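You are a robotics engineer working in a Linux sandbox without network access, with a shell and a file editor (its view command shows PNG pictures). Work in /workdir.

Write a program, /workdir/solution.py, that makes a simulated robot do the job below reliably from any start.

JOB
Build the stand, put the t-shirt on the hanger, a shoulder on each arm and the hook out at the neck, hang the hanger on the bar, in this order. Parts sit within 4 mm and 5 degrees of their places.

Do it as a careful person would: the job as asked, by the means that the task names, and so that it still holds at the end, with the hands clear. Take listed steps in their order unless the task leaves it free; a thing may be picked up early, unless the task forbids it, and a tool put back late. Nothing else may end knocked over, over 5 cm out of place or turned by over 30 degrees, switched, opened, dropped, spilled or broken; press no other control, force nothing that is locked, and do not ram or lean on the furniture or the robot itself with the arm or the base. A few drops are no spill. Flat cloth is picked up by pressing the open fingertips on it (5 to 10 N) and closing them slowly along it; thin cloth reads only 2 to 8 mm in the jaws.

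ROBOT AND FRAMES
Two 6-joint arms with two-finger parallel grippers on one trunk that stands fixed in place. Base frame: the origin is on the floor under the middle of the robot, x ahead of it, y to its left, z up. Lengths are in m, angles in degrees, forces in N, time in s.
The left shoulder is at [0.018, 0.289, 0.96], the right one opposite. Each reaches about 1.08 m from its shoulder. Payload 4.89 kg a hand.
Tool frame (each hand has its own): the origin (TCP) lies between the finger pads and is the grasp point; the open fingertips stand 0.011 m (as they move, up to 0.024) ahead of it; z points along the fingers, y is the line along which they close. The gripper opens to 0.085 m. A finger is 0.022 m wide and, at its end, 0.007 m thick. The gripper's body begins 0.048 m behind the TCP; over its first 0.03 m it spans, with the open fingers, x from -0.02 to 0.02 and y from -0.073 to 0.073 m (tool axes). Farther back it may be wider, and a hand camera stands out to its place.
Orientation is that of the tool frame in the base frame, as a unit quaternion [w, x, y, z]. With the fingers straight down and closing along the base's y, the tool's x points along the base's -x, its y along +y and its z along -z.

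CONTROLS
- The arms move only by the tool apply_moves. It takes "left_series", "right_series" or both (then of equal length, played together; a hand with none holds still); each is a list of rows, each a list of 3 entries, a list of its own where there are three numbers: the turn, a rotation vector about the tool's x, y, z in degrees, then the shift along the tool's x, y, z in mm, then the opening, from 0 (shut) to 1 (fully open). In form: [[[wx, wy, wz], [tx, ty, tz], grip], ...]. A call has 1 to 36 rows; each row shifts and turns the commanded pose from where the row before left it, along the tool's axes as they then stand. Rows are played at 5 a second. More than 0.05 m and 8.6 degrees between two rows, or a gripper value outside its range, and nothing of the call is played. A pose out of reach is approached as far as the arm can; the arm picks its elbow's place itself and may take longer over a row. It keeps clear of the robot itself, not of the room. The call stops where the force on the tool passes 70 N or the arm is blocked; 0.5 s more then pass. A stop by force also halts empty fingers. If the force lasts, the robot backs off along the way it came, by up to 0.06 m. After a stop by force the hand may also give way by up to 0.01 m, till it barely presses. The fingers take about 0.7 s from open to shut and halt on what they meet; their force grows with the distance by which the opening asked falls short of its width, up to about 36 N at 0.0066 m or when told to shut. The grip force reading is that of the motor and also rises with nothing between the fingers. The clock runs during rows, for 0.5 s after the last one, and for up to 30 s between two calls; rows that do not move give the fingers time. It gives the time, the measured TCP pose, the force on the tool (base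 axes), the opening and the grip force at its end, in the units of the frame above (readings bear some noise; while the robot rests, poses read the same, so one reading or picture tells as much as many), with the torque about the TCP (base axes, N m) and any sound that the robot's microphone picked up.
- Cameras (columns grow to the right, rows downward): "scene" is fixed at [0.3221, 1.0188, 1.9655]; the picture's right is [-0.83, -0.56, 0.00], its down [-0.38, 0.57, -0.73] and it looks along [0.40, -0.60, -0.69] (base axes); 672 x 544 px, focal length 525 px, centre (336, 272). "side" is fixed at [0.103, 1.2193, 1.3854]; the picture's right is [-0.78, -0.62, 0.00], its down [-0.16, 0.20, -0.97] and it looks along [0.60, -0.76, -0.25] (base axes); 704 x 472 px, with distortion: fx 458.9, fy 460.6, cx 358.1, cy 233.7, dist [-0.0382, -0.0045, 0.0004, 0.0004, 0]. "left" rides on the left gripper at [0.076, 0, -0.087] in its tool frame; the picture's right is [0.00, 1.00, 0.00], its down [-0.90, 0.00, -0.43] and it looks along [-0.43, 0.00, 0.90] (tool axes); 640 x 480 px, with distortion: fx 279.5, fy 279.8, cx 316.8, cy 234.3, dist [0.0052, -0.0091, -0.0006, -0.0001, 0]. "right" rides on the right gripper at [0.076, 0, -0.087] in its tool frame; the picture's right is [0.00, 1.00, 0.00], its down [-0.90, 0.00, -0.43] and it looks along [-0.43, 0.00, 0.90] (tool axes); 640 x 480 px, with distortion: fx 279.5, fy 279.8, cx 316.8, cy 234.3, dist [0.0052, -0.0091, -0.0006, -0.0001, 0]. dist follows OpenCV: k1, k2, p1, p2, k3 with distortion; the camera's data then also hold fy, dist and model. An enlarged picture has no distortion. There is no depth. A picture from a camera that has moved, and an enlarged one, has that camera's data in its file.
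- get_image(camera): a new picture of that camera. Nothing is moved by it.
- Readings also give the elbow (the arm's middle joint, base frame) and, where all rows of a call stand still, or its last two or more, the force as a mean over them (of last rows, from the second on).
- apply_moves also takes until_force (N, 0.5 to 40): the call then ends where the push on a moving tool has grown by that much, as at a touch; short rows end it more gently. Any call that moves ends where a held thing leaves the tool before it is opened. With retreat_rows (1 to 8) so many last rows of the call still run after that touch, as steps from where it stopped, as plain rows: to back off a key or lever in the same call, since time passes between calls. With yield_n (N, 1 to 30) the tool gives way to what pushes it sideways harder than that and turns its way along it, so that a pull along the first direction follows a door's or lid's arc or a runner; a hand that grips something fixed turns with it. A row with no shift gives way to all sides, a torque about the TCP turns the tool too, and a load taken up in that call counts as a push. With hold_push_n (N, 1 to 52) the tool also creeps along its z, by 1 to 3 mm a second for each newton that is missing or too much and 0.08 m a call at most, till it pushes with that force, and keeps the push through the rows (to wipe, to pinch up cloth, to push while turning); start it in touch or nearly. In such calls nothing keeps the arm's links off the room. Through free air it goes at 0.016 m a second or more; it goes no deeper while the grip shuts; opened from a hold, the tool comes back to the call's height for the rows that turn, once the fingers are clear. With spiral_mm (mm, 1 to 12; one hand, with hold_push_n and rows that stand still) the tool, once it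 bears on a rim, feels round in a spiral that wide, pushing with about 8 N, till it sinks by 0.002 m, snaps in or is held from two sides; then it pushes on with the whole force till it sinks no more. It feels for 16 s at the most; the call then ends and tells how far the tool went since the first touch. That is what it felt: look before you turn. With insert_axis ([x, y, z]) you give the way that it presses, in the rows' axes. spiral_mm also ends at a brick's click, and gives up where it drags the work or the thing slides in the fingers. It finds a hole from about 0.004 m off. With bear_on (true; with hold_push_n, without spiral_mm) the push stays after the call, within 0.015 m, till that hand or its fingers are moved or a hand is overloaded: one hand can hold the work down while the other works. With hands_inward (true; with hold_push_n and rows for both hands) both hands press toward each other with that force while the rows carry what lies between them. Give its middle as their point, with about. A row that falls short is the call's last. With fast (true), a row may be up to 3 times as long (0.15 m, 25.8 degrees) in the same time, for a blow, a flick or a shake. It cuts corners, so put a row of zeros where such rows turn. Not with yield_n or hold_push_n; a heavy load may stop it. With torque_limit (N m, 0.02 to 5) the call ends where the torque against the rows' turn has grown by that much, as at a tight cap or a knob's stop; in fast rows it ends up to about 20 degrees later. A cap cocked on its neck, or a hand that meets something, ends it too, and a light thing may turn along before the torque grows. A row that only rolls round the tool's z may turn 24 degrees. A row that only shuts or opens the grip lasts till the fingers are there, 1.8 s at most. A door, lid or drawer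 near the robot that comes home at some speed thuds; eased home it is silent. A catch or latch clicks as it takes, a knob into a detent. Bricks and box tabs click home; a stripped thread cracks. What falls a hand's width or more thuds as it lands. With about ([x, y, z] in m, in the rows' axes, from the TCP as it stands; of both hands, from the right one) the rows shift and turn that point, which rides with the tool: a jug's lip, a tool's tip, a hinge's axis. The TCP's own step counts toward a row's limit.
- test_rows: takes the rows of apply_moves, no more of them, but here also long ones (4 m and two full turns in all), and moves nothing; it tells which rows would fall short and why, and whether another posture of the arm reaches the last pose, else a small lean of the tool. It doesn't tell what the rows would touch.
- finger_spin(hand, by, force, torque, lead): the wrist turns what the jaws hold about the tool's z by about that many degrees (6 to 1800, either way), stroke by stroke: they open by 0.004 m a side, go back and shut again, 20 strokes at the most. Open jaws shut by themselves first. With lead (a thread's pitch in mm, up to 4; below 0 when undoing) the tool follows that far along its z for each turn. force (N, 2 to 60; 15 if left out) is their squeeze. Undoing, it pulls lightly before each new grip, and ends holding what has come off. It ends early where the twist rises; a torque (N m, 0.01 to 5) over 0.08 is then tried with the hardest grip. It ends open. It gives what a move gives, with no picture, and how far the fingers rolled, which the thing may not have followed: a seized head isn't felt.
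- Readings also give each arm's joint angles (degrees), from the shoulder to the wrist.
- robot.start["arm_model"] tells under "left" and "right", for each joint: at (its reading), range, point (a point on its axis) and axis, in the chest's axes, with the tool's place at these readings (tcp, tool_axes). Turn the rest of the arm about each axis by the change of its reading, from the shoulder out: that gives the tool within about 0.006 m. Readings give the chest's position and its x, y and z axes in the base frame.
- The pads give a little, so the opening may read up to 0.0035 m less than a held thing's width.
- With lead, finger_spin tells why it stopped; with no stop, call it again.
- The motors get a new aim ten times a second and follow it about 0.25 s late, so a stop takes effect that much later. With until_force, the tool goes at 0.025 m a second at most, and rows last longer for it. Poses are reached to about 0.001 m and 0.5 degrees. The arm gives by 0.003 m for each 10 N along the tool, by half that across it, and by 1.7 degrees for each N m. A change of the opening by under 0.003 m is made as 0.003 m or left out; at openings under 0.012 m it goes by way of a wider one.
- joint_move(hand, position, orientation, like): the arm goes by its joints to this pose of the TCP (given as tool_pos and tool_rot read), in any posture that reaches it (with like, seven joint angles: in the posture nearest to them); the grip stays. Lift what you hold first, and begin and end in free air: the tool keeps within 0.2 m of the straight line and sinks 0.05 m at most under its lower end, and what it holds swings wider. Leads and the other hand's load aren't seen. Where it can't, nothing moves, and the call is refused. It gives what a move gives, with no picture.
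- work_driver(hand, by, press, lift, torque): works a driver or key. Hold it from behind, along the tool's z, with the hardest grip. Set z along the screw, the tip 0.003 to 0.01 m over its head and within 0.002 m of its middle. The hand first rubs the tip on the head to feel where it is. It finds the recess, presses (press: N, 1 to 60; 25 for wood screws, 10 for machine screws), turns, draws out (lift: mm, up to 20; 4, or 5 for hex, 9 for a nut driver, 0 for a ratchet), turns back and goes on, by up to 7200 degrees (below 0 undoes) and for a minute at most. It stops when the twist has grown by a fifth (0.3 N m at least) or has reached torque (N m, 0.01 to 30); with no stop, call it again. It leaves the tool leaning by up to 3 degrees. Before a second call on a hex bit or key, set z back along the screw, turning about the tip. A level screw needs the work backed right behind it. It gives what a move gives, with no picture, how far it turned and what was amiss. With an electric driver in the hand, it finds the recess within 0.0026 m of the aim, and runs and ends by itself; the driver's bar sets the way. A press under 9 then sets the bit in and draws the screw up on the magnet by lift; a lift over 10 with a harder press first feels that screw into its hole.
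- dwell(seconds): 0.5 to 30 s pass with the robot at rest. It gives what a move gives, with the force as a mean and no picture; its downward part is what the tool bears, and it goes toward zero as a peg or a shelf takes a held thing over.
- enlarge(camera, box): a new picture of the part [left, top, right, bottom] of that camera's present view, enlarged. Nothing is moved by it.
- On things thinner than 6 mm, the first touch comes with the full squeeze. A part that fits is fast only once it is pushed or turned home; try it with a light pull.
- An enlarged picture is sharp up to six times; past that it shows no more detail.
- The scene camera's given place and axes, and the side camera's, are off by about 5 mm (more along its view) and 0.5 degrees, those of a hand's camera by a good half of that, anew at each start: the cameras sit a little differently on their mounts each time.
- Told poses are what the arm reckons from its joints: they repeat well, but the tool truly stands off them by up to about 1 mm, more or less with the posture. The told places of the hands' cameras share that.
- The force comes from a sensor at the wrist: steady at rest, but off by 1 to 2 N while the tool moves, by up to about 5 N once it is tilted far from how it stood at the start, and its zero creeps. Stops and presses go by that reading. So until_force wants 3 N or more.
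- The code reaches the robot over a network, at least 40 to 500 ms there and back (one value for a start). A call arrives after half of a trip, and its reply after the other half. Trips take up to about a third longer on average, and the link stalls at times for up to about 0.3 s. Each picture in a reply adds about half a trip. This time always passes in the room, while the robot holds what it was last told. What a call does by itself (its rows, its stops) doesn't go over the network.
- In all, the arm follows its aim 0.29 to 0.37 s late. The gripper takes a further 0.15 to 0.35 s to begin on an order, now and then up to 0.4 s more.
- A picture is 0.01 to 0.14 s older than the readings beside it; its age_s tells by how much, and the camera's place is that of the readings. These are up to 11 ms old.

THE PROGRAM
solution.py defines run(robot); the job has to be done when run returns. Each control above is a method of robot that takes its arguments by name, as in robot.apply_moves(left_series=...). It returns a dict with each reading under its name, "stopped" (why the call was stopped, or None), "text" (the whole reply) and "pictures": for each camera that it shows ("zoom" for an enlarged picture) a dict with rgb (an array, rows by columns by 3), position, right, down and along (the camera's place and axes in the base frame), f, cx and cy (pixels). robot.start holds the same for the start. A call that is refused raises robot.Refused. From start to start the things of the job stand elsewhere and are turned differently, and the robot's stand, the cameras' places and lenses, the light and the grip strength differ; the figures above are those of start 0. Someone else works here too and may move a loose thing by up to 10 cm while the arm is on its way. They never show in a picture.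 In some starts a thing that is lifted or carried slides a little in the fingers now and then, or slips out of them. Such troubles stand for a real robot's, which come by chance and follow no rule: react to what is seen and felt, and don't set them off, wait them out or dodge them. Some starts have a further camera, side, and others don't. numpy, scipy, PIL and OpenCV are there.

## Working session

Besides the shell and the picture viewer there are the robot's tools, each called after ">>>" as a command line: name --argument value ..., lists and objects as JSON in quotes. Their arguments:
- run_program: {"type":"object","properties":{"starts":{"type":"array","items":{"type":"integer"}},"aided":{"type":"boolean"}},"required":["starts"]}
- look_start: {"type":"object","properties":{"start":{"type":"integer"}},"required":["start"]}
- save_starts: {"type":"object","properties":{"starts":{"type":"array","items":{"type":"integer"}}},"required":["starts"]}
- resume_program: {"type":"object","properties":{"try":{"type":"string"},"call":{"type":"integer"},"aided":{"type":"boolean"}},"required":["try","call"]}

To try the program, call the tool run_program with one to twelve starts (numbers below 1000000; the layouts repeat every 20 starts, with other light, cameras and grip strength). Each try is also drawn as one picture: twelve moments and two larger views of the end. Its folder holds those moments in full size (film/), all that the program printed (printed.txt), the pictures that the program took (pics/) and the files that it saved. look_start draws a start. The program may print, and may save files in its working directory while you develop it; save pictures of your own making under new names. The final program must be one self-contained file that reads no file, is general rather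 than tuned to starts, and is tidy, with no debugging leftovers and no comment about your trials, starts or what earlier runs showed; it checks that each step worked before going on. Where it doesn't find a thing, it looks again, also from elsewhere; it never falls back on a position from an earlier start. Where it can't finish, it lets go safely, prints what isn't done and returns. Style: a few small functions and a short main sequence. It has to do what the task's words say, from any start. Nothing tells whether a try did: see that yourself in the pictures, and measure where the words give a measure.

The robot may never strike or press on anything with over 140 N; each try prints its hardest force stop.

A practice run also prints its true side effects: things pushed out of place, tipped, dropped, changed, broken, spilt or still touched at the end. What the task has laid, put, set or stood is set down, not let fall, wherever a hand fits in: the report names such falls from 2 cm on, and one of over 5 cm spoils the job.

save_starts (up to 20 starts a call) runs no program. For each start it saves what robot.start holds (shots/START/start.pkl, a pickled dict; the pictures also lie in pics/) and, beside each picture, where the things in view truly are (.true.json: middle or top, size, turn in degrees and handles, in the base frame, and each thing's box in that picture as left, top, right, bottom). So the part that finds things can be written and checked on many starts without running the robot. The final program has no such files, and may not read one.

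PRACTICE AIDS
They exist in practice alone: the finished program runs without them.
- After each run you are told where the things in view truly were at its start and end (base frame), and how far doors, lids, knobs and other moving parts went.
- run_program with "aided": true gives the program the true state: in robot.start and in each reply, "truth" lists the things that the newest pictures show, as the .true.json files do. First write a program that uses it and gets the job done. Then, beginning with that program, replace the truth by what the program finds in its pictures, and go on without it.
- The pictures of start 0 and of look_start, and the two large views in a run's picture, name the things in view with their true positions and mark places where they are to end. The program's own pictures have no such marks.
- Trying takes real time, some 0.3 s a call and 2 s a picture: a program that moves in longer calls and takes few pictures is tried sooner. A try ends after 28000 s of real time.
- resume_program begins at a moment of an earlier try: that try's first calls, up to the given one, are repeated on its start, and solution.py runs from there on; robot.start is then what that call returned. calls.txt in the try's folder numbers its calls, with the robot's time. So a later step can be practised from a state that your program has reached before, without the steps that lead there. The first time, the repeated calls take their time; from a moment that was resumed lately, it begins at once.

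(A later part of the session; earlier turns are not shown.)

```bash
cd /workdir && cat exp/sh14.py
```

```text
def shirt(rig): return (truth(rig,'t-shirt') or [None])[0]
def tell(rig,m):
    s=shirt(rig); h=truth(rig,'hanger'); extra=''
    if h and rig.held['left']:
        H=held_pose(rig,'left'); up=np.degrees(np.arccos(H[2,2])); extra=f" hanger [{mm((h[0]['centre']-placed(H,MID['hanger']))@H[:3,:3])}] tilt {h[0]['tilt']}/{up:.0f} yaw {h[0]['yaw']}"
        if s: extra+=f" neckH [{mm((s['neck']-H[:3,3])@H[:3,:3])}]"
    T=rig.pose('right')
    note(rig,f"{m} gaps {rig.gap('left')} {rig.gap('right')} F {rig.force('right')} neckR [{s and mm((s['neck']-T[:3,3])@T[:3,:3])}]{extra}")
def moment(rig,name):
    keep(rig,name+'_right',rig.picture('right'))
    if name in 'deghjlz':
        keep(rig,name+'_scene',zoom_on(rig,'scene',rig.pose('right')[:3,3]-0.08*Z,0.7))
    tell(rig,name)
_si=sleeve_in
def sleeve_in(pics,near):
    rig=RIG[0]; p=np.array(shirt(rig)['corners'][0])
    for k,q in enumerate(pics): keep(rig,f'heap{k}',q)
    try: tip,yaw=_si(pics,near)
    except Exception as e: note(rig,f'sleeve {e!r}'); return p,135
    note(rig,f'sleeve err [{mm(tip-p)}] yaw {yaw:.0f}')
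    return (tip,yaw) if np.linalg.norm(tip-p)<0.02 else (p,135)
_ni=neck_in
def neck_in(pics,near):
    rig=RIG[0]; N=np.array(shirt(rig)['neck']) if 'DRY' not in globals() else near; R=tool(N,62,75,-25)[:3,:3]
    for k,q in enumerate(pics): keep(rig,f"neck{rig.now['clock']:.0f}_{k}",q)
    note(rig,f"neck az {yaw_of(N-SLEEVE_UP[:3,3]):.0f} off [{mm(N-near)}]")
    try:
        m,e=_ni(pics,near); note(rig,f'neck err [{mm((m-N)@R)}] end [{mm((e-N)@R)}]')
        if np.linalg.norm(m-N)<0.022: return m,e
    except Exception as x: note(rig,f'neck {x!r}')
    return N,N+R@[0.045,0.003,0.022]
def virtual_stand(rig):
    for h in HANDS: raise_post(rig,h,1.462); rig.fixed[h,'hook']=chain(on_post(rig,h,1.12),on_post(rig,h,1.12)+0.06*SIDE[h]*Y,0.012)
    rig.fixed['bar'] = chain(*(on_post(rig, h, BAR_HEIGHT) for h in HANDS), 0.02)
VARIANTS={1:{},10:dict(pinch_lean=90,skew=20,radius=0.232),11:dict(pinch_lean=90,entry=102,over=0.015,skew=60),16:dict(deeper=0.04,tilt=-40,radius=0.237),
 5:dict(pinch_lean=82,over=0.0,skew=20,deeper=0.035),12:dict(entry=122,over=0.012,tilt=-20,flat=-155),13:dict(pinch_lean=90,over=-0.005,deeper=0.025,radius=0.231),2:dict(pinch_lean=90,entry=102,deep=0.02,deeper=0.035,skew=70,tilt=-35)}
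def shirt_test(rig,n):
    PAR.update(VARIANTS.get(n,{})); note(rig,str(PAR))
    for h in HANDS: calibrate(rig,h)
    survey(rig); virtual_stand(rig)
    t=(truth(rig,'hanger') or [t for t in rig.robot.start['truth'] if t['name']=='hanger'])[0]
    H=frame(np.r_[t['centre'][:2],HANGER_HEIGHT]+0.024*heading(t['yaw']+90),turn(Z,t['yaw']+180)@turn(X,90))
    seen=[p for p in rig.loose if p.kind=='hanger']
    if not seen or np.linalg.norm((seen[0].pose-H)[:3,3])>0.015 or angle_between(seen[0].pose,H)>5:
        note(rig,f"hanger seen {[(p.score,(p.pose-H)[:3,3],angle_between(p.pose,H)) for p in seen]}"); rig.loose=[p for p in rig.loose if p.kind!='hanger']+[Part('hanger',H)]
    lift_by_sleeve(rig); tell(rig,'up')
    for attempt in range(2):
        try: pinch_collar(rig,*find_neck(rig)); break
        except Failed as e:
            if attempt: raise
            print(e)
    hang_by_collar(rig); keep(rig,'mouth_right',rig.picture('right')); tell(rig,'hung')
    fetch_hanger(rig)
    try: thread(rig)
    except Failed as e:
        print(e)
        if 'did not go' not in str(e): raise
        way=sum(thread_way(),[])[::-1]; lead(rig,way[1:]+[before_nose(20,0.13)]); PAR.update(skew=20 if PAR['skew']>40 else 60,tilt=-40)
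        os.makedirs('first',exist_ok=True)
        for f in glob.glob('[e-h]_*'): os.rename(f,'1'+f)
        thread(rig)
    over_second_arm(rig); tell(rig,'let go')
    S=np.array([0.58,0.12,1.33]); H=frame(S,turn(Z,35))
    rig.move(right=[tool([0.42,-0.25,1.33],45,40),tool([0.6,-0.4,1.25],70,60)],left=[rig.pose('left'),H@np.linalg.inv(rig.held['left'].pose)],step=0.048)
    rig.go('right',sighting(S-0.15*Z,0.45,100,80,0,15),step=0.048); keep(rig,'z_right',rig.picture('right'))
    for c in ('scene','side'):
        if c in rig.robot.start['pictures']: keep(rig,'z_'+c,zoom_on(rig,c,S-0.2*Z,0.9))
    tell(rig,'z'); note(rig,f"hem {[mm((c-S)@H[:3,:3]) for c in np.array(shirt(rig)['own_corners'])]}")
import os,glob
def run(robot):
    rig=Rig(robot); n=layout(rig)
    if n in (0,4,6,19) and 'DRY' not in globals(): return assembly_test(rig)
    try: shirt_test(rig,n)
    except Failed as e: print('GAVE UP',e)
```

View /tmp/m1.png

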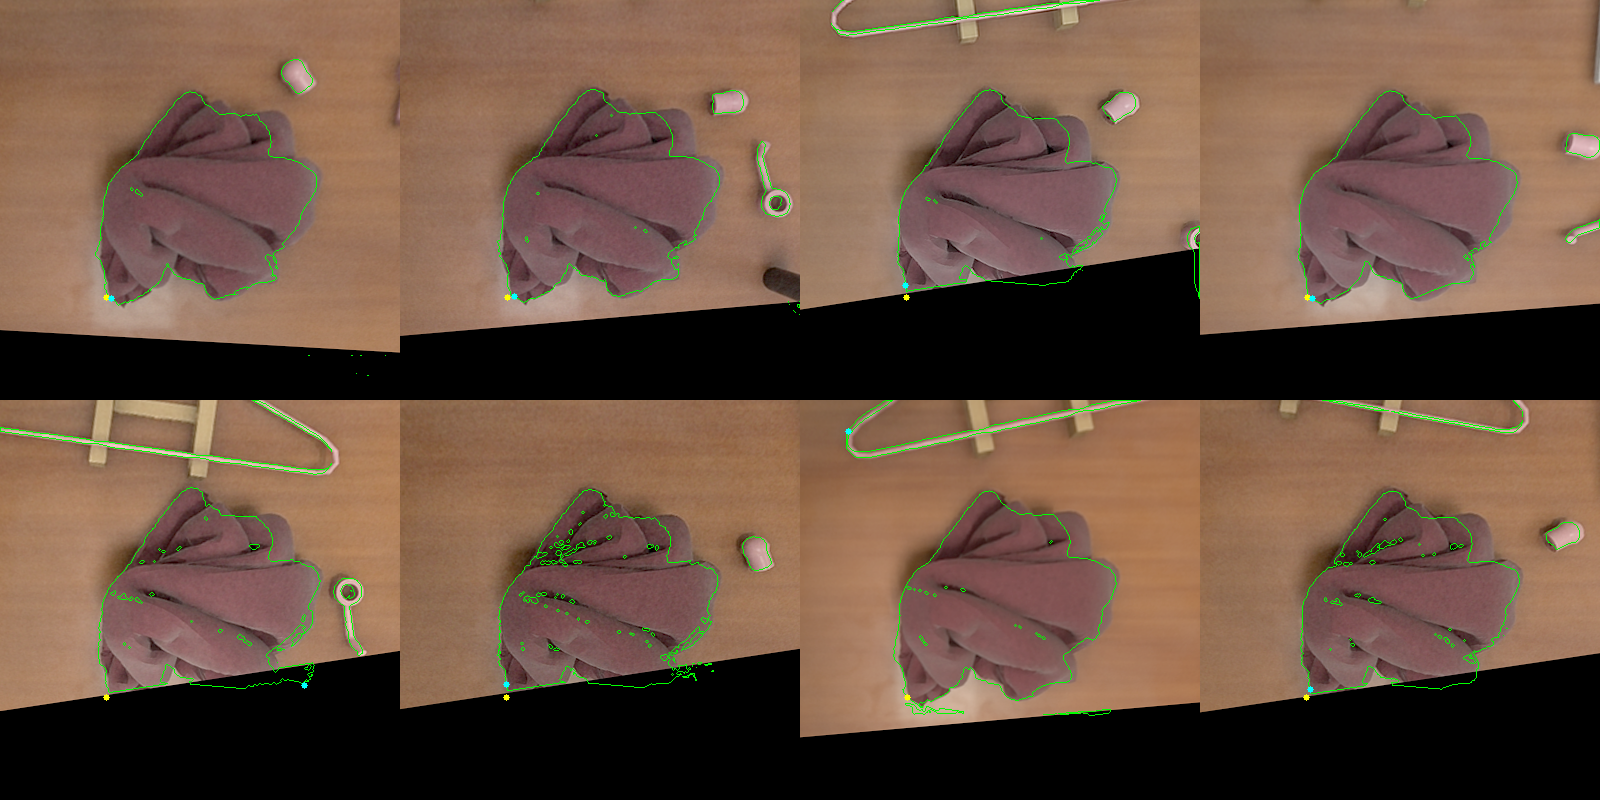

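```bash
cd /workdir && cat src/a_core.py src/c_cam.py
```

```text
from contextlib import contextmanager
from itertools import chain as iter_chain, product

import numpy as np
import cv2
from scipy import ndimage, optimize
from scipy.spatial.distance import cdist
from scipy.spatial.transform import Rotation

HANDS = ('left', 'right')
OTHER = {'left': 'right', 'right': 'left'}
SIDE = {'left': 1, 'right': -1}
X, Y, Z = np.eye(3)
SPAN = 0.085


class Failed(Exception):
    """A step did not work."""


def unit(v):
    return np.asarray(v, float) / np.linalg.norm(v)


def turn(axis, degrees):
    return Rotation.from_rotvec(unit(axis) * np.radians(degrees)).as_matrix()


def frame(p, R=np.eye(3)):
    T = np.eye(4)
    T[:3, :3], T[:3, 3] = R, p
    return T


def aim(p, along, camera_side):
    """Tool pose at p with the fingers along `along` and the camera toward `camera_side`."""
    z = unit(along)
    y = unit(np.cross(z, camera_side))
    return frame(p, np.column_stack([np.cross(y, z), y, z]))


def tool(p, yaw=0.0, lean=0.0, roll=0.0):
    """Tool pose: fingers down, leaned by `lean` toward the heading `yaw`, rolled about themselves."""
    return frame(p, turn(Z, yaw) @ turn(Y, 180 - lean) @ turn(Z, roll))


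def shifted(T, d):
    return frame(T[:3, 3] + d, T[:3, :3])


def heading(degrees):
    return np.array([np.cos(np.radians(degrees)), np.sin(np.radians(degrees)), 0.0])


def yaw_of(v):
    return float(np.degrees(np.arctan2(v[1], v[0])))


def wrap(degrees, period=360):
    return (degrees + period / 2) % period - period / 2


def angle_between(A, B):
    return float(np.degrees(Rotation.from_matrix(A[:3, :3].T @ B[:3, :3]).magnitude()))


def blend(A, B, s):
    w = Rotation.from_matrix(A[:3, :3].T @ B[:3, :3]).as_rotvec()
    return frame(A[:3, 3] + s * (B[:3, 3] - A[:3, 3]), A[:3, :3] @ Rotation.from_rotvec(w * s).as_matrix())


def steps_between(A, B, step, swing):
    return max(1, int(np.ceil(max(np.linalg.norm(B[:3, 3] - A[:3, 3]) / step, angle_between(A, B) / swing))))


def choose(options, rate, trouble):
    """The first option that rates well, else the best one that is possible at all."""
    best, top = None, 0
    for option in options:
        score = rate(option)
        if score >= 0.7:
            return option
        if score > top:
            best, top = option, score
    if not top:
        raise Failed(trouble)
    return best


def rows_of(start, poses, grip):
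    rows = []
    for k, T in enumerate(poses):
        D = np.linalg.inv(start) @ T
        rows.append([np.degrees(Rotation.from_matrix(D[:3, :3]).as_rotvec()).tolist(), (D[:3, 3] * 1000).tolist(),
                     float(grip[k] if np.ndim(grip) else grip)])
        start = T
    return rows


class Rig:
    """The robot, its last readings and what it knows of the things round it."""

    def __init__(self, robot):
        self.robot = robot
        self.now = dict(robot.start)
        self.fixed = {}
        self.loose = []
        self.held = dict.fromkeys(HANDS)
        self.sockets = {}
        self.mounts = {h: np.zeros(3) for h in HANDS}
        self.grip = {h: (1.0 if self.now[h + '_finger_gap'] > 0.08 else 0.0 if self.now[h + '_grip_force'] > 5 else self.now[h + '_finger_gap'] / SPAN) for h in HANDS}

    def call(self, name, **args):
        reply = getattr(self.robot, name)(**args)
        self.now.update(reply)
        return reply

    def pose(self, hand):
        w, x, y, z = self.now[hand + '_tool_rot']
        return frame(self.now[hand + '_tool_pos'], Rotation.from_quat([x, y, z, w]).as_matrix())

    def gap(self, hand):
        return self.now[hand + '_finger_gap']

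    def force(self, hand):
        return np.array(self.now[hand + '_force'])

    def torque(self, hand):
        return np.array(self.now[hand + '_torque'])

    def joints(self, hand):
        return np.delete(np.array(self.now[hand + '_joint angles']), 2)

    def play(self, paths, grips=None, **options):
        """Plays equally long lists of poses; returns why it was stopped, or None."""
        self.grip.update(grips or {})
        rows = {h: rows_of(self.pose(h), path, self.grip[h]) for h, path in paths.items()}
        for h in paths:
            self.grip[h] = rows[h][-1][2]
        count = len(next(iter(rows.values())))
        for k in range(0, count, 36):
            reply = self.call('apply_moves', **{h + '_series': r[k:k + 36] for h, r in rows.items()}, **options)
            if reply['stopped']:
                return reply['stopped']
        return None

    def move(self, step=0.04, swing=8.0, rest=0, grips=None, options=None, **goals):
        """Straight moves through one pose or a list of poses for each hand named."""
        goals = {h: (g if isinstance(g, list) else [g]) for h, g in goals.items()}
        at = {h: self.pose(h) for h in goals}
        paths = {h: [] for h in goals}
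        for k in range(len(next(iter(goals.values())))):
            n = max(steps_between(at[h], goals[h][k], step, swing) for h in goals)
            for h in goals:
                paths[h] += [blend(at[h], goals[h][k], (i + 1) / n) for i in range(n)]
                at[h] = goals[h][k]
        for h in goals:
            paths[h] += [at[h]] * rest
        return self.play(paths, grips, **(options or {}))

    def go(self, hand, goal, **args):
        return self.move(**{hand: goal}, **args)

    def jaws(self, hand, opening, rows=3):
        self.play({hand: [self.pose(hand)] * rows}, {hand: opening})
        return self.gap(hand)

    def picture(self, camera, box=None):
        """A picture, with the camera's place corrected and a mask of what the robot doesn't hide."""
        if box is None:
            pic = self.call('get_image', camera=camera)['pictures'][camera]
        else:
            pic = self.call('enlarge', camera=camera, box=[int(v) for v in box])['pictures']['zoom']
        pic = {key: np.array(value) if isinstance(value, list) else value for key, value in pic.items()}
        balls = [arm_balls(h, self.joints(h), self.gap(h), NOTHING) for h in HANDS if h != camera]
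        if camera in HANDS:
            pic['position'] = pic['position'] + self.pose(camera)[:3, :3] @ self.mounts[camera]
            balls.append(carried(self.pose(camera), np.vstack([HAND_BALLS[[2, 5, 6, 7]], finger_balls(self.gap(camera))])))
        return dict(pic, clear=clear_of(pic, np.vstack(balls)))


# ---------------------------------------------------------------- cameras

LENS = np.array([0.076, 0.0, -0.087])


def axes_of(pic):
    return np.array([pic['right'], pic['down'], pic['along']], float)


def lens_of(pic):
    K = np.array([[pic['f'], 0, pic['cx']], [0, pic.get('fy', pic['f']), pic['cy']], [0, 0, 1.0]])
    return K, np.array(pic.get('dist', np.zeros(5)), float)


def project(pic, points):
    """Pixel coordinates (pixel centres at whole numbers) of points in the base frame."""
    c = (np.asarray(points, float) - pic['position']) @ axes_of(pic).T
    K, (k1, k2, p1, p2, k3) = lens_of(pic)
    depth = np.maximum(c[..., 2], 1e-4)
    x, y = c[..., 0] / depth, c[..., 1] / depth
    r2 = np.minimum(x * x + y * y, 3.0)
    gain = 1 + r2 * (k1 + r2 * (k2 + r2 * k3))
    u = x * gain + 2 * p1 * x * y + p2 * (r2 + 2 * x * x)
    v = y * gain + p1 * (r2 + 2 * y * y) + 2 * p2 * x * y
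    return np.stack([K[0, 0] * u + K[0, 2], K[1, 1] * v + K[1, 2]], -1) - 0.5


def rays(pic, pixels):
    pixels = np.asarray(pixels, float)
    flat = cv2.undistortPoints(pixels.reshape(-1, 1, 2) + 0.5, *lens_of(pic)).reshape(-1, 2)
    d = np.column_stack([flat, np.ones(len(flat))]) @ axes_of(pic)
    return (d / np.linalg.norm(d, axis=1, keepdims=True)).reshape(pixels.shape[:-1] + (3,))


def on_level(pic, pixels, z):
    d = rays(pic, pixels)
    return pic['position'] + d * ((z - pic['position'][2]) / d[..., 2:])


def camera_at(rig, hand, T):
    R = T[:3, :3]
    return dict(rig.robot.start['pictures'][hand], position=T[:3, 3] + R @ LENS, right=R @ Y,
                down=R @ [-0.903, 0, -0.43], along=R @ [-0.43, 0, 0.903])


def in_view(pic, point):
    """Whether a hand camera shows a point, and not behind the gripper's body."""
    u, v = project(pic, point)
    return bool(25 < u < 615 and 25 < v < 350)


def zoom_on(rig, camera, point, size):
    """Enlarged picture of a field `size` metres wide round a point."""
    pic = camera_at(rig, camera, rig.pose(camera)) if camera in HANDS else rig.robot.start['pictures'][camera]
    full = np.array(pic['rgb'].shape[1::-1])
    half = full / 2 * np.clip(size * pic['f'] / np.linalg.norm(point - pic['position']) / full[0], 1 / 6, 1)
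    middle = np.clip(project(pic, point), half, full - half)
    return rig.picture(camera, np.round(np.r_[middle - half, middle + half]))


def sighting(target, distance, yaw, lean, roll=0, off=5):
    """Tool pose whose camera sees a target along a heading and lean, `off` degrees aside of the fingers' line."""
    R = tool(target, yaw, lean, roll)[:3, :3]
    return frame(target - distance * R[:, 2] - R @ turn(Y, off) @ LENS, R @ turn(Y, off))


def clear_of(pic, balls):
    """1 where none of the balls covers the picture."""
    mask = np.ones(pic['rgb'].shape[:2], np.float32)
    for ball in balls:
        towards = ball[:3] - pic['position']
        if towards @ pic['along'] > ball[3]:
            rim = project(pic, ball[:3] + (ball[3] + 0.003) * spokes(towards, 12))
            cv2.fillConvexPoly(mask, np.clip(rim, -9999, 9999).astype(np.int32), 0)
    return mask
```

```bash
cd /workdir && cat src/f_see.py src/g_find.py; cat /tmp/s1.py
```

```text
# ---------------------------------------------------------------- reading pictures

WOOD = np.array([1.0, 0.637, 0.44], np.float32)
JOINER_TOP = [rod(0.075, 0.076, 0.0125)]  # seen from above, a joiner's wall mirrors the table


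def balanced(pic):
    """The picture with the light's colour and strength taken out, judged by the table's wood."""
    rgb = cv2.GaussianBlur(pic['rgb'].astype(np.float32), (0, 0), 0.7)
    some = rgb[::4, ::4].reshape(-1, 3)
    some = some[(some[:, 0] > 1.35 * some[:, 1]) & (some[:, 1] > 1.25 * some[:, 2]) & (some[:, 0] > 40)]
    return rgb * WOOD / (np.median(some, 0) if len(some) > 200 else 130 * WOOD)


def colours(rgb):
    r, g, b = np.moveaxis(rgb, -1, 0)
    grey, purple = (g > 0.86 * r) & (b > 0.86 * g), (g < 0.86 * r) & (b > 0.96 * g)
    cloth = purple & (g < 0.68 * r) & (r < 0.95)
    black = (r < 0.42) & ~cloth | (r < 0.6) & grey
    return {'table': (b < 0.96 * g) & (g < 0.86 * r) & ~black, 'black': black, 'grey': grey & (g > 0.4),
            'white': grey & (g > 0.72), 'pink': purple & ~cloth & (r > 0.7), 'cloth': cloth, 'purple': purple,
            'rack': (g > 0.76 * r) & (g < 0.86 * r) & (b < 0.77 * g) & (r > 0.8)}


def sample(image, pixels):
    flat = pixels.reshape(-1, 2).astype(np.float32)
    flat = np.resize(flat, (-(-len(flat) // 1000), 1000, 2))
    values = cv2.remap(image, flat[..., 0], flat[..., 1], cv2.INTER_LINEAR)
    return values.reshape((-1,) + image.shape[2:])[:pixels.size // 2].reshape(pixels.shape[:-1] + image.shape[2:])


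class TopView:
    """Pictures redrawn as a map of a level plane: for each colour, the share of them that show it."""

    def __init__(self, pics, centre, half, pixel):
        self.pixel, self.eye = pixel, pics[0]['position']
        self.corner = np.array(centre) - [half[0], half[1], 0]
        grid = self.point(np.stack(np.meshgrid(np.arange(2 * half[1] / pixel), np.arange(2 * half[0] / pixel)), -1))
        self.seen, sums = 0, {}
        for pic in pics:
            pixels = project(pic, grid)
            clear = sample(pic['clear'], pixels) > 0.99
            self.seen = self.seen + clear
            for name, mask in colours(sample(balanced(pic), pixels)).items():
                sums[name] = sums.get(name, 0) + (mask & clear)
        self.share = {name: (s / np.maximum(self.seen, 1)).astype(np.float32) for name, s in sums.items()}

    def point(self, pixels):
        return self.corner + self.pixel * (np.asarray(pixels)[..., 1:] * X + np.asarray(pixels)[..., :1] * Y)

    def pixels(self, points):
        """Where the first picture's camera sees points on the map."""
        rays_ = points - self.eye
        hits = self.eye + rays_ * (self.corner[2] - self.eye[2]) / rays_[..., 2:]
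        return (hits - self.corner)[..., 1::-1] / self.pixel

    def figure(self, colour, strokes, yaws):
        """For each place, the best match of a flat figure of strokes (from, to, width) and its yaw."""
        reach = int(max(np.linalg.norm(end) for s in strokes for end in s[:2]) / self.pixel + 0.04 / self.pixel)
        best, best_yaw = np.zeros((2,) + self.seen.shape)
        for yaw in yaws:
            inner, gap, outer = np.zeros((3, 2 * reach + 1, 2 * reach + 1), np.float32)
            for a, b, width in strokes:
                ends = np.round((np.array([a, b]) @ turn(Z, yaw)[1::-1, :2].T / self.pixel + reach) * 16).astype(int).tolist()
                for canvas, more in ((inner, 0), (gap, 0.012), (outer, 0.028)):
                    cv2.line(canvas, *ends, 1, max(1, round((width + more) / self.pixel)), shift=4)
            kernel = inner / inner.sum() - (outer - gap) / (outer - gap).sum()
            score = cv2.filter2D(self.share[colour], -1, kernel, borderType=cv2.BORDER_CONSTANT)
            best_yaw[score > best] = yaw
            best = np.maximum(best, score)
        return best, best_yaw

    def peak(self, scores, yaws):
        _, top, _, at = cv2.minMaxLoc(scores)
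        return top, frame(self.point(at), turn(Z, yaws[at[::-1]]))

    def strip(self, colour, T, length, width):
        """A colour's share on a millimetre grid along the x axis of T."""
        grid = np.stack(np.meshgrid(np.arange(-width / 2, width / 2 + 5e-4, 0.001), np.arange(-length / 2, length / 2 + 5e-4, 0.001), 0), -1)
        return sample(self.share[colour], (placed(T, grid[:, :, 0, [1, 0, 2]]) - self.corner)[..., 1::-1] / self.pixel)


def rods(view):
    """The tubes and the bar that a map at the rack's height shows."""
    scores, yaws = view.figure('grey', [((-0.16, 0), (0.16, 0), 0.008)], range(-90, 90, 2))
    places = view.point(np.stack(np.meshgrid(*map(np.arange, scores.shape[::-1])), -1))
    found = []
    while (peak := view.peak(scores, yaws))[0] > 0.72:
        score, T = peak
        local = np.abs((places - T[:3, 3]) @ T[:3, :3])
        scores[(local[..., 0] < 0.3) & (local[..., 1] < 0.025)] = 0
        strip = view.strip('grey', T, 0.6, 0.028)
        runs, _ = ndimage.label(ndimage.uniform_filter1d(strip.sum(1), 7) > 5)
        along = np.flatnonzero(runs == np.bincount(runs[200:400]).argmax())
        slope, side = np.polyfit(along - along.mean(), strip[along] @ np.arange(-14, 15) / (strip[along].sum(1) + 1e-3), 1)
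        T = T @ frame([along.mean() / 1000 - 0.3, side / 1000, 0], turn(Z, np.degrees(slope)))
        if view.strip('rack', T, 0.3, 0.05).mean() < 0.01:
            T[:3, 3] += (T[:3, 3] - view.eye) * (T[2, 3] - TABLE - 0.008) / (view.eye[2] - T[2, 3])
        if 315 < len(along) < 355:
            found.append(Part('tube', T @ frame(-0.1675 * X, turn(Y, 90)), score))
        elif 355 <= len(along) < 440:
            found.append(Part('bar', shifted(T, -0.008 * Z), score))
    return found


def matched(view, blob, corner, solids, T):
    """Shifts a part until its outline has the blob's centre; returns their overlap and the pose."""
    rings = [np.vstack([end + r * spokes(b - a, 14) for end in (a, b)]) for a, b, r in solids]
    middle = (solids[0][0] + solids[0][1]) / 2
    centre = np.array(ndimage.center_of_mass(blob))[::-1]
    T = shifted(T, (view.point(centre + corner) - view.point(view.pixels(placed(T, middle)))) * [1, 1, 0])
    for _ in range(3):
        drawn = np.zeros(blob.shape, np.uint8)
        for ring in rings:
            cv2.fillConvexPoly(drawn, cv2.convexHull(np.round((view.pixels(placed(T, ring)) - corner) * 16).astype(np.int32)), 1, shift=4)
        m = cv2.moments(drawn)
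        if not m['m00']:
            return 0.0, T
        off = (centre - [m['m10'] / m['m00'], m['m01'] / m['m00']]) * view.pixel
        T = shifted(T, np.r_[off[::-1], 0] * (view.eye[2] - placed(T, middle)[2]) / (view.eye[2] - view.corner[2]))
    return (blob & (drawn > 0)).sum() / (blob | (drawn > 0)).sum(), T


def small_parts(view):
    """The small parts that a one-picture map shows."""
    found = []
    for colour in sorted(set(COLOUR.values())):
        grain = np.ones((max(2, round(0.002 / view.pixel)) | 1,) * 2, np.uint8)
        mask = cv2.morphologyEx(view.share[colour], cv2.MORPH_CLOSE, grain) > 0
        labels, _ = ndimage.label(mask)
        for k, box in enumerate(ndimage.find_objects(labels), 1):
            box = tuple(slice(max(s.start - int(0.015 / view.pixel), 0), s.stop + int(0.015 / view.pixel)) for s in box)
            blob = ndimage.binary_fill_holes(labels[box] == k)
            rim = ndimage.binary_dilation(blob, iterations=int(0.005 / view.pixel)) & ~blob
            if not 3e-4 < blob.sum() * view.pixel ** 2 < 4e-3 or view.seen[box][rim].mean() < 0.95 or view.share['table'][box][rim].mean() < 0.4:
                continue

            def attempt(kind, rest, yaw):
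                T = frame(view.point([box[1].start, box[0].start]) * [1, 1, 0] + TABLE * Z, turn(Z, yaw)) @ rest
                shapes = [SOLIDS[kind]] + ([JOINER_TOP] if kind == 'joiner' and rest[2, 2] > 0.9 else [])
                return *max((matched(view, blob, [box[1].start, box[0].start], shape, T) for shape in shapes), key=lambda m: m[0]), kind, rest, yaw

            tries = [attempt(kind, rest, yaw) for kind in COLOUR if COLOUR[kind] == colour for rest in RESTS[kind]
                     for yaw in range(0, 360, 20 if kind == 'hook' or rest[2, 2] < 0.9 else 360)]
            tries = sorted(tries, key=lambda t: -t[0])[:4]
            for step in (7, 3, 1):
                tries = [max([t] + [attempt(*t[2:4], t[4] + s) for s in (-step, step)], key=lambda t: t[0]) for t in tries]
            overlap, T, kind = max(tries, key=lambda t: t[0] + 0.03 * (t[3] is RESTS[t[2]][0]))[:3]
            if overlap > 0.62:
                found.append(Part(kind, T, overlap))
    return found


def outline(eye, T, rims):
    """Points on the edges that cylinders' sides and second ends show to a camera, and the edges' directions there."""
    points, directions = [], []
    for a, b, r in rims:
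        a, b = placed(T, [a, b])
        axis, length = unit(b - a), np.linalg.norm(b - a)
        out = spokes(axis, 36)
        shown = ((out @ (eye - b) > 0) & (length > 0.001) | (axis @ (eye - b) > 0)) & (r > 0.003)
        line = np.linspace(a, b, min(int(length / 0.002), 10))
        side = r * unit(np.cross(axis, eye - a))
        points += [b + r * out[shown], line + side, line - side]
        directions += [np.cross(axis, out[shown]), np.tile(axis, (2 * len(line), 1))]
    return np.vstack(points), np.vstack(directions)


def edge_scores(pic, pixels, along, blur):
    """For rows of outline points, the share that lie on an edge of their own direction."""
    image = cv2.GaussianBlur(np.sqrt(pic['rgb'].astype(np.float32) + 4), (0, 0), blur)
    du, dv = (sample(cv2.Sobel(image, -1, *d) * blur / 8, pixels) for d in ((1, 0), (0, 1)))
    across, askew = (np.linalg.norm(du * a[:, None] + dv * b[:, None], axis=-1) for a, b in ((along[:, 1], -along[:, 0]), along.T))
    edge = np.maximum(across - 1.5 * askew, 0)
    return (edge / (edge + 0.08)).mean(-1)


def lattice(counts, steps):
    return np.stack(np.meshgrid(*(np.arange(-n, n + 1) * s for n, s in zip(counts, steps)), indexing='ij'), -1)


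def edge_fit(pic, T, solids, shifts, turns=(), trust=0.01):
    """Moves a model within +-shifts and +-turns (rotation vectors) till it lies on the picture's edges.

    Returns the share of its outline that found an edge, and the pose."""
    ranges = np.array([np.r_[s, 0, 0, 0] for s in shifts] + [np.r_[0, 0, 0, np.radians(t)] for t in turns])
    points, directions = outline(pic['position'], T, solids)
    along = project(pic, points + 0.001 * directions) - project(pic, points)
    along /= np.linalg.norm(along, axis=1, keepdims=True)

    def seen(tries):
        motions = tries.reshape(-1, len(ranges)) @ ranges
        return project(pic, (points - T[:3, 3]) @ Rotation.from_rotvec(-motions[:, 3:]).as_matrix() + T[:3, 3] + motions[:, None, :3])

    def rate(tries):
        away = (tries[..., :len(shifts)] ** 2).sum(-1)
        return edge_scores(pic, seen(tries), along, max(0.6 * step, 1.5)).reshape(away.shape) - trust * away / (away + 0.1)

    moves = seen(np.eye(len(ranges)) / 10) - project(pic, points)
    spans = 10 * np.abs(moves[..., 0] * along[:, 1] - moves[..., 1] * along[:, 0]).max(1)
    step = next(s for s in np.arange(3, 999, 0.5) if np.prod(2 * (spans // s) + 1) < 9000)
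    tries = lattice(spans // step, step / spans)
    scores = rate(tries)
    peaks = scores == ndimage.maximum_filter(scores, 3)
    best = tries[peaks][np.argsort(-scores[peaks])[:8]]
    while step > 0.4:
        step *= 0.7
        tries = best[:, None] + lattice([1] * len(spans), np.minimum(step / spans, 0.5)).reshape(-1, len(spans))
        scores = rate(tries)
        best = tries[np.arange(len(best)), scores.argmax(1)]
    motion = best[scores.max(1).argmax()] @ ranges
    return scores.max(), frame(T[:3, 3] + motion[:3], Rotation.from_rotvec(motion[3:]).as_matrix() @ T[:3, :3])


# ---------------------------------------------------------------- finding things

SOCKET_TOP, RACK_HEIGHT, HANGER_HEIGHT = 0.782, 0.746, 0.7425
LONG = ('tube', 'bar')
BASE_FIGURE = [((-0.2, 0), (0.2, 0), 0.036), ((-0.2, -0.11), (-0.2, 0.11), 0.036), ((0.2, -0.11), (0.2, 0.11), 0.036)]
PAD_EDGE = np.array([(-10.5, 42.6, -25), (-10.5, 42.6, 9.5), (10.5, 42.6, 9.5), (10.5, 50, 9.5), (10.5, 50, -28), (10.5, 42.6, -28)]) / 1000
OPEN_PADS = [rod(a, b, 0) for line in (PAD_EDGE, PAD_EDGE * [1, -1, 1]) for a, b in zip(line, line[1:])]


def look_at(rig, hand, target, size, views):
    """Goes to the first of the views (arguments of `sighting`) that is reached and unobstructed; takes a picture."""
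    room = Room(rig, hand, gap=None if rig.held[hand] else SPAN)
    blockers = np.vstack([room.arm, room.things])

    def rate(T):
        if slack(q := joints_for(hand, T)) < 0:
            return 0
        eye = placed(T, LENS)
        sight = chain(eye, target + 0.06 * unit(eye - target), 0.003)
        return min(room.ease(T), room.clearances(q)[1:3].min() / 0.05, distances(sight, blockers).min() / 0.01)

    T = choose((sighting(target, *view) for view in views), rate, f'the {hand} camera has no view of {target.round(2)}')
    travel(rig, hand, T, None if rig.held[hand] else 1)
    return zoom_on(rig, hand, target, size)


def from_above(hand, target, distance):
    return [(distance, outward(hand, target) + yaw, lean, 0, off)
            for lean, off in ((0, 5), (12, 5), (25, 10), (38, 10), (50, 15)) for yaw in (0, 30, -30, 60, -60)]


def overview(rig, shift):
    pics = []
    park(rig, 'right')
    for hand in HANDS:
        for y in (0.12, 0.42) * (not rig.held[hand]):
            travel(rig, hand, tool(np.array([0.66, SIDE[hand] * y, 1.1]) + shift), 1)
            pics.append(rig.picture(hand))
        park(rig, hand)
    return pics


def distinct(parts):
    kept = []
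    for part in sorted(parts, key=lambda p: -p.score):
        if all(np.linalg.norm(part.middle - other.middle) > 0.03 for other in kept):
            kept.append(part)
    return kept


def is_eye(part, others):
    """Whether what looks like a joiner is one of the bar's dark eyes."""
    eyes = [placed(other.pose, x * X) for other in others if other.kind == 'bar' for x in (-0.2, 0.2)]
    return part.kind == 'joiner' and any(np.linalg.norm((part.middle - eye)[:2]) < 0.06 for eye in eyes)


def raise_post(rig, hand, top):
    foot = rig.sockets[hand]
    rig.fixed[hand] = chain([*foot[:2], TABLE], [*foot[:2], top], 0.016 + 0.02 * (top - SOCKET_TOP))


def note_base(rig, view):
    score, T = view.peak(*view.figure('white', BASE_FIGURE, range(20, 162, 2)))
    if score < 0.45:
        raise Failed('the base is not in sight')
    rig.fixed['base'] = carried(T, np.vstack([chain([*a, -0.012], [*b, -0.012], 0.017) for a, b, _ in BASE_FIGURE]))
    for hand in HANDS:
        socket = placed(T, [0.2 * SIDE[hand], 0, SOCKET_TOP - T[2, 3]])
        if hand not in rig.sockets or np.linalg.norm(socket - rig.sockets[hand]) > 0.015:
            rig.sockets[hand] = socket
        raise_post(rig, hand, rig.fixed[hand][-1, 2] if hand in rig.fixed else SOCKET_TOP)


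def note_hanger(rig, view):
    strokes = [((a[0], -a[2] - 0.03), (b[0], -b[2] - 0.03), 0.004) for a, b, _ in SOLIDS['hanger']]
    score, T = view.peak(*view.figure('pink', strokes, range(0, 360, 3)))
    if score > 0.12:
        rig.loose.append(Part('hanger', T @ frame(-0.03 * Y, turn(X, 90)), score))


def survey(rig, attempt=0):
    """Looks over the table, from elsewhere at each attempt, and notes what lies where."""
    pics = overview(rig, ([0, 0, 0], [-0.08, -0.1, 0.03], [0.02, 0.1, -0.03])[attempt % 3])
    view = TopView(pics, [0.8, 0, 0.732], (0.45, 0.9), 0.003)
    note_base(rig, view)
    heap = view.point(9 * np.argwhere(ndimage.minimum_filter(view.share['cloth'], 21)[::9, ::9] > 0.6)[:, ::-1])
    rig.fixed['shirt'] = np.column_stack([heap, np.full(len(heap), 0.04)])
    small = [part for pic in pics for part in small_parts(TopView([pic], [*pic['position'][:2], 0.735] + 0.1 * X, (0.3, 0.36), 0.0012))]
    long = [part for pic in pics for part in rods(TopView([pic], [*pic['position'][:2], RACK_HEIGHT] + 0.2 * X, (0.45, 0.45), 0.003))]
    rig.loose = distinct(long + [part for part in small if not is_eye(part, long)])
    note_hanger(rig, TopView(pics, [0.9, 0, HANGER_HEIGHT], (0.4, 0.9), 0.003))
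    behind = max([rig.sockets['right'][0] + 0.13] + [part.balls()[:, 0].max() for part in long])
    rig.fixed['sheet'] = np.vstack([chain([behind + x, -0.8, z], [behind + x, 0, z], 0.06, 17) for x, z in ((0.085, 0.77), (0.13, 0.86), (0.18, 0.95))])


def parts_round(rig, pic, spot, reach):
    found = []
    for part in small_parts(TopView([pic], [*spot[:2], 0.735], (reach, reach), reach / 200)):
        if part.kind == 'joiner' and part.pose[2, 2] > 0.9:
            score, pose = edge_fit(pic, part.pose, [rod(0.06, 0.076, 0.0125)], [0.012 * X, 0.012 * Y])
            part = Part('joiner', pose, score - 0.06)
        if part.score > 0.66 and not is_eye(part, rig.loose):
            found.append(part)
    return found


def inspect(rig, hand, part):
    """Looks at a loose part from close by and notes what lies there now; returns the parts of its kind."""
    spot = part.middle
    if part.kind in LONG:
        yaw = wrap(yaw_of(part.pose[:3, 2 if part.kind == 'tube' else 0]), 180)
        views = [(0.36, yaw, lean, roll, 12) for lean in (0, 10, 20, 30) for roll in (90, -90)]
        found = rods(TopView([look_at(rig, hand, spot, 0.9, views)], [*spot[:2], RACK_HEIGHT], (0.33, 0.33), 0.002))
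    else:
        found = parts_round(rig, look_at(rig, hand, spot, 0.18, from_above(hand, spot, 0.22)), spot, 0.1)
        if all(p.kind != part.kind for p in found):
            found = parts_round(rig, rig.picture(hand), spot, 0.18)
    rig.loose = found + [p for p in rig.loose if p is not part and
                         all(np.linalg.norm(p.middle - q.middle) > (0.09 if p.kind in LONG and q.kind in LONG else 0.04) for q in found)]
    return [p for p in found if p.kind == part.kind]


def calibrate(rig, hand):
    """Finds how the hand's camera sits on its mount, from where it sees the open fingertips."""
    rig.jaws(hand, 1, 1)
    T = rig.pose(hand)
    _, seen = edge_fit(zoom_on(rig, hand, T[:3, 3], 0.16), T, OPEN_PADS, 0.011 * T[:3, :3].T, trust=0)
    rig.mounts[hand] += (T - seen)[:3, 3] @ T[:3, :3]


def crossing(pics, points):
    """The point nearest to the lines of sight from each picture's camera through its point."""
    across = [np.eye(3) - np.outer(d, d) for d in (unit(p - pic['position']) for pic, p in zip(pics, points))]
    return np.linalg.solve(sum(across), sum(a @ p for a, p in zip(across, points)))


def locate(pics, T, solids, play, name):
    """Fits a round thing, within +-play of T, in each picture by itself; returns the pose on which they agree."""
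    sights = [unit(T[:3, 3] - pic['position']) for pic in pics]
    rough = [edge_fit(pic, T, solids, np.diag(play), [5 * sight], 0.12)[1] for pic, sight in zip(pics, sights)]
    if len(pics) == 1:
        score, found = edge_fit(pics[0], rough[0], solids, [*0.002 * spokes(sights[0], 4)[:2], 0.006 * sights[0]], [2 * sights[0]])
    else:
        T = frame(crossing(pics, [P[:3, 3] for P in rough]), T[:3, :3])
        scores, fine = zip(*(edge_fit(pic, T, solids, 0.004 * spokes(sight, 4)[:2], [5 * sight]) for pic, sight in zip(pics, sights)))
        foot, top = (crossing(pics, [placed(P, height * Z) for P in fine]) for height in (0, 0.05))
        score, found = min(scores), frame(foot, Rotation.align_vectors([top - foot], [T[:3, 2]])[0].as_matrix() @ T[:3, :3])
    if score < 0.42:
        raise Failed(f'the {name} is not seen where it should be')
    return found
exec(open('/workdir/dev/lib.py').read())
ims=[]
for s in (1,2,5,10,11,12,13,16):
    ps=[loadrun(f'runs/024_start{s}/heap{k}.png') for k in (0,1)]; t=tr(ps[1],'t-shirt')[0]; c=np.array(t['centre']); p=np.array(t['corners'][0])
    view=TopView(ps,[*c[:2],0.733],(0.2,0.2),0.001)
    im=ortho(ps[1],c,(0.4,0.4),0.733,0.001); m=(view.share['purple']>0.9)[::-1,::-1][:400,:400]
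    im=(255*(im/255)**.6).astype(np.uint8); im[m^ndimage.binary_erosion(m)]=(0,255,0)
    tip,yaw=sleeve_in(ps,c); print(s,c,(p-c).round(3),((tip-p)*1000).round(),round(yaw),np.array(t['neck'])-c)
    for q,col in ((p,(255,255,0)),(tip,(0,255,255))): cv2.circle(im,(int(200-(q[1]-c[1])*1000),int(200-(q[0]-c[0])*1000)),3,col,-1)
    ims.append(im)
wr('/tmp/m1.png',np.vstack([np.hstack(ims[:4]),np.hstack(ims[4:])]))
```

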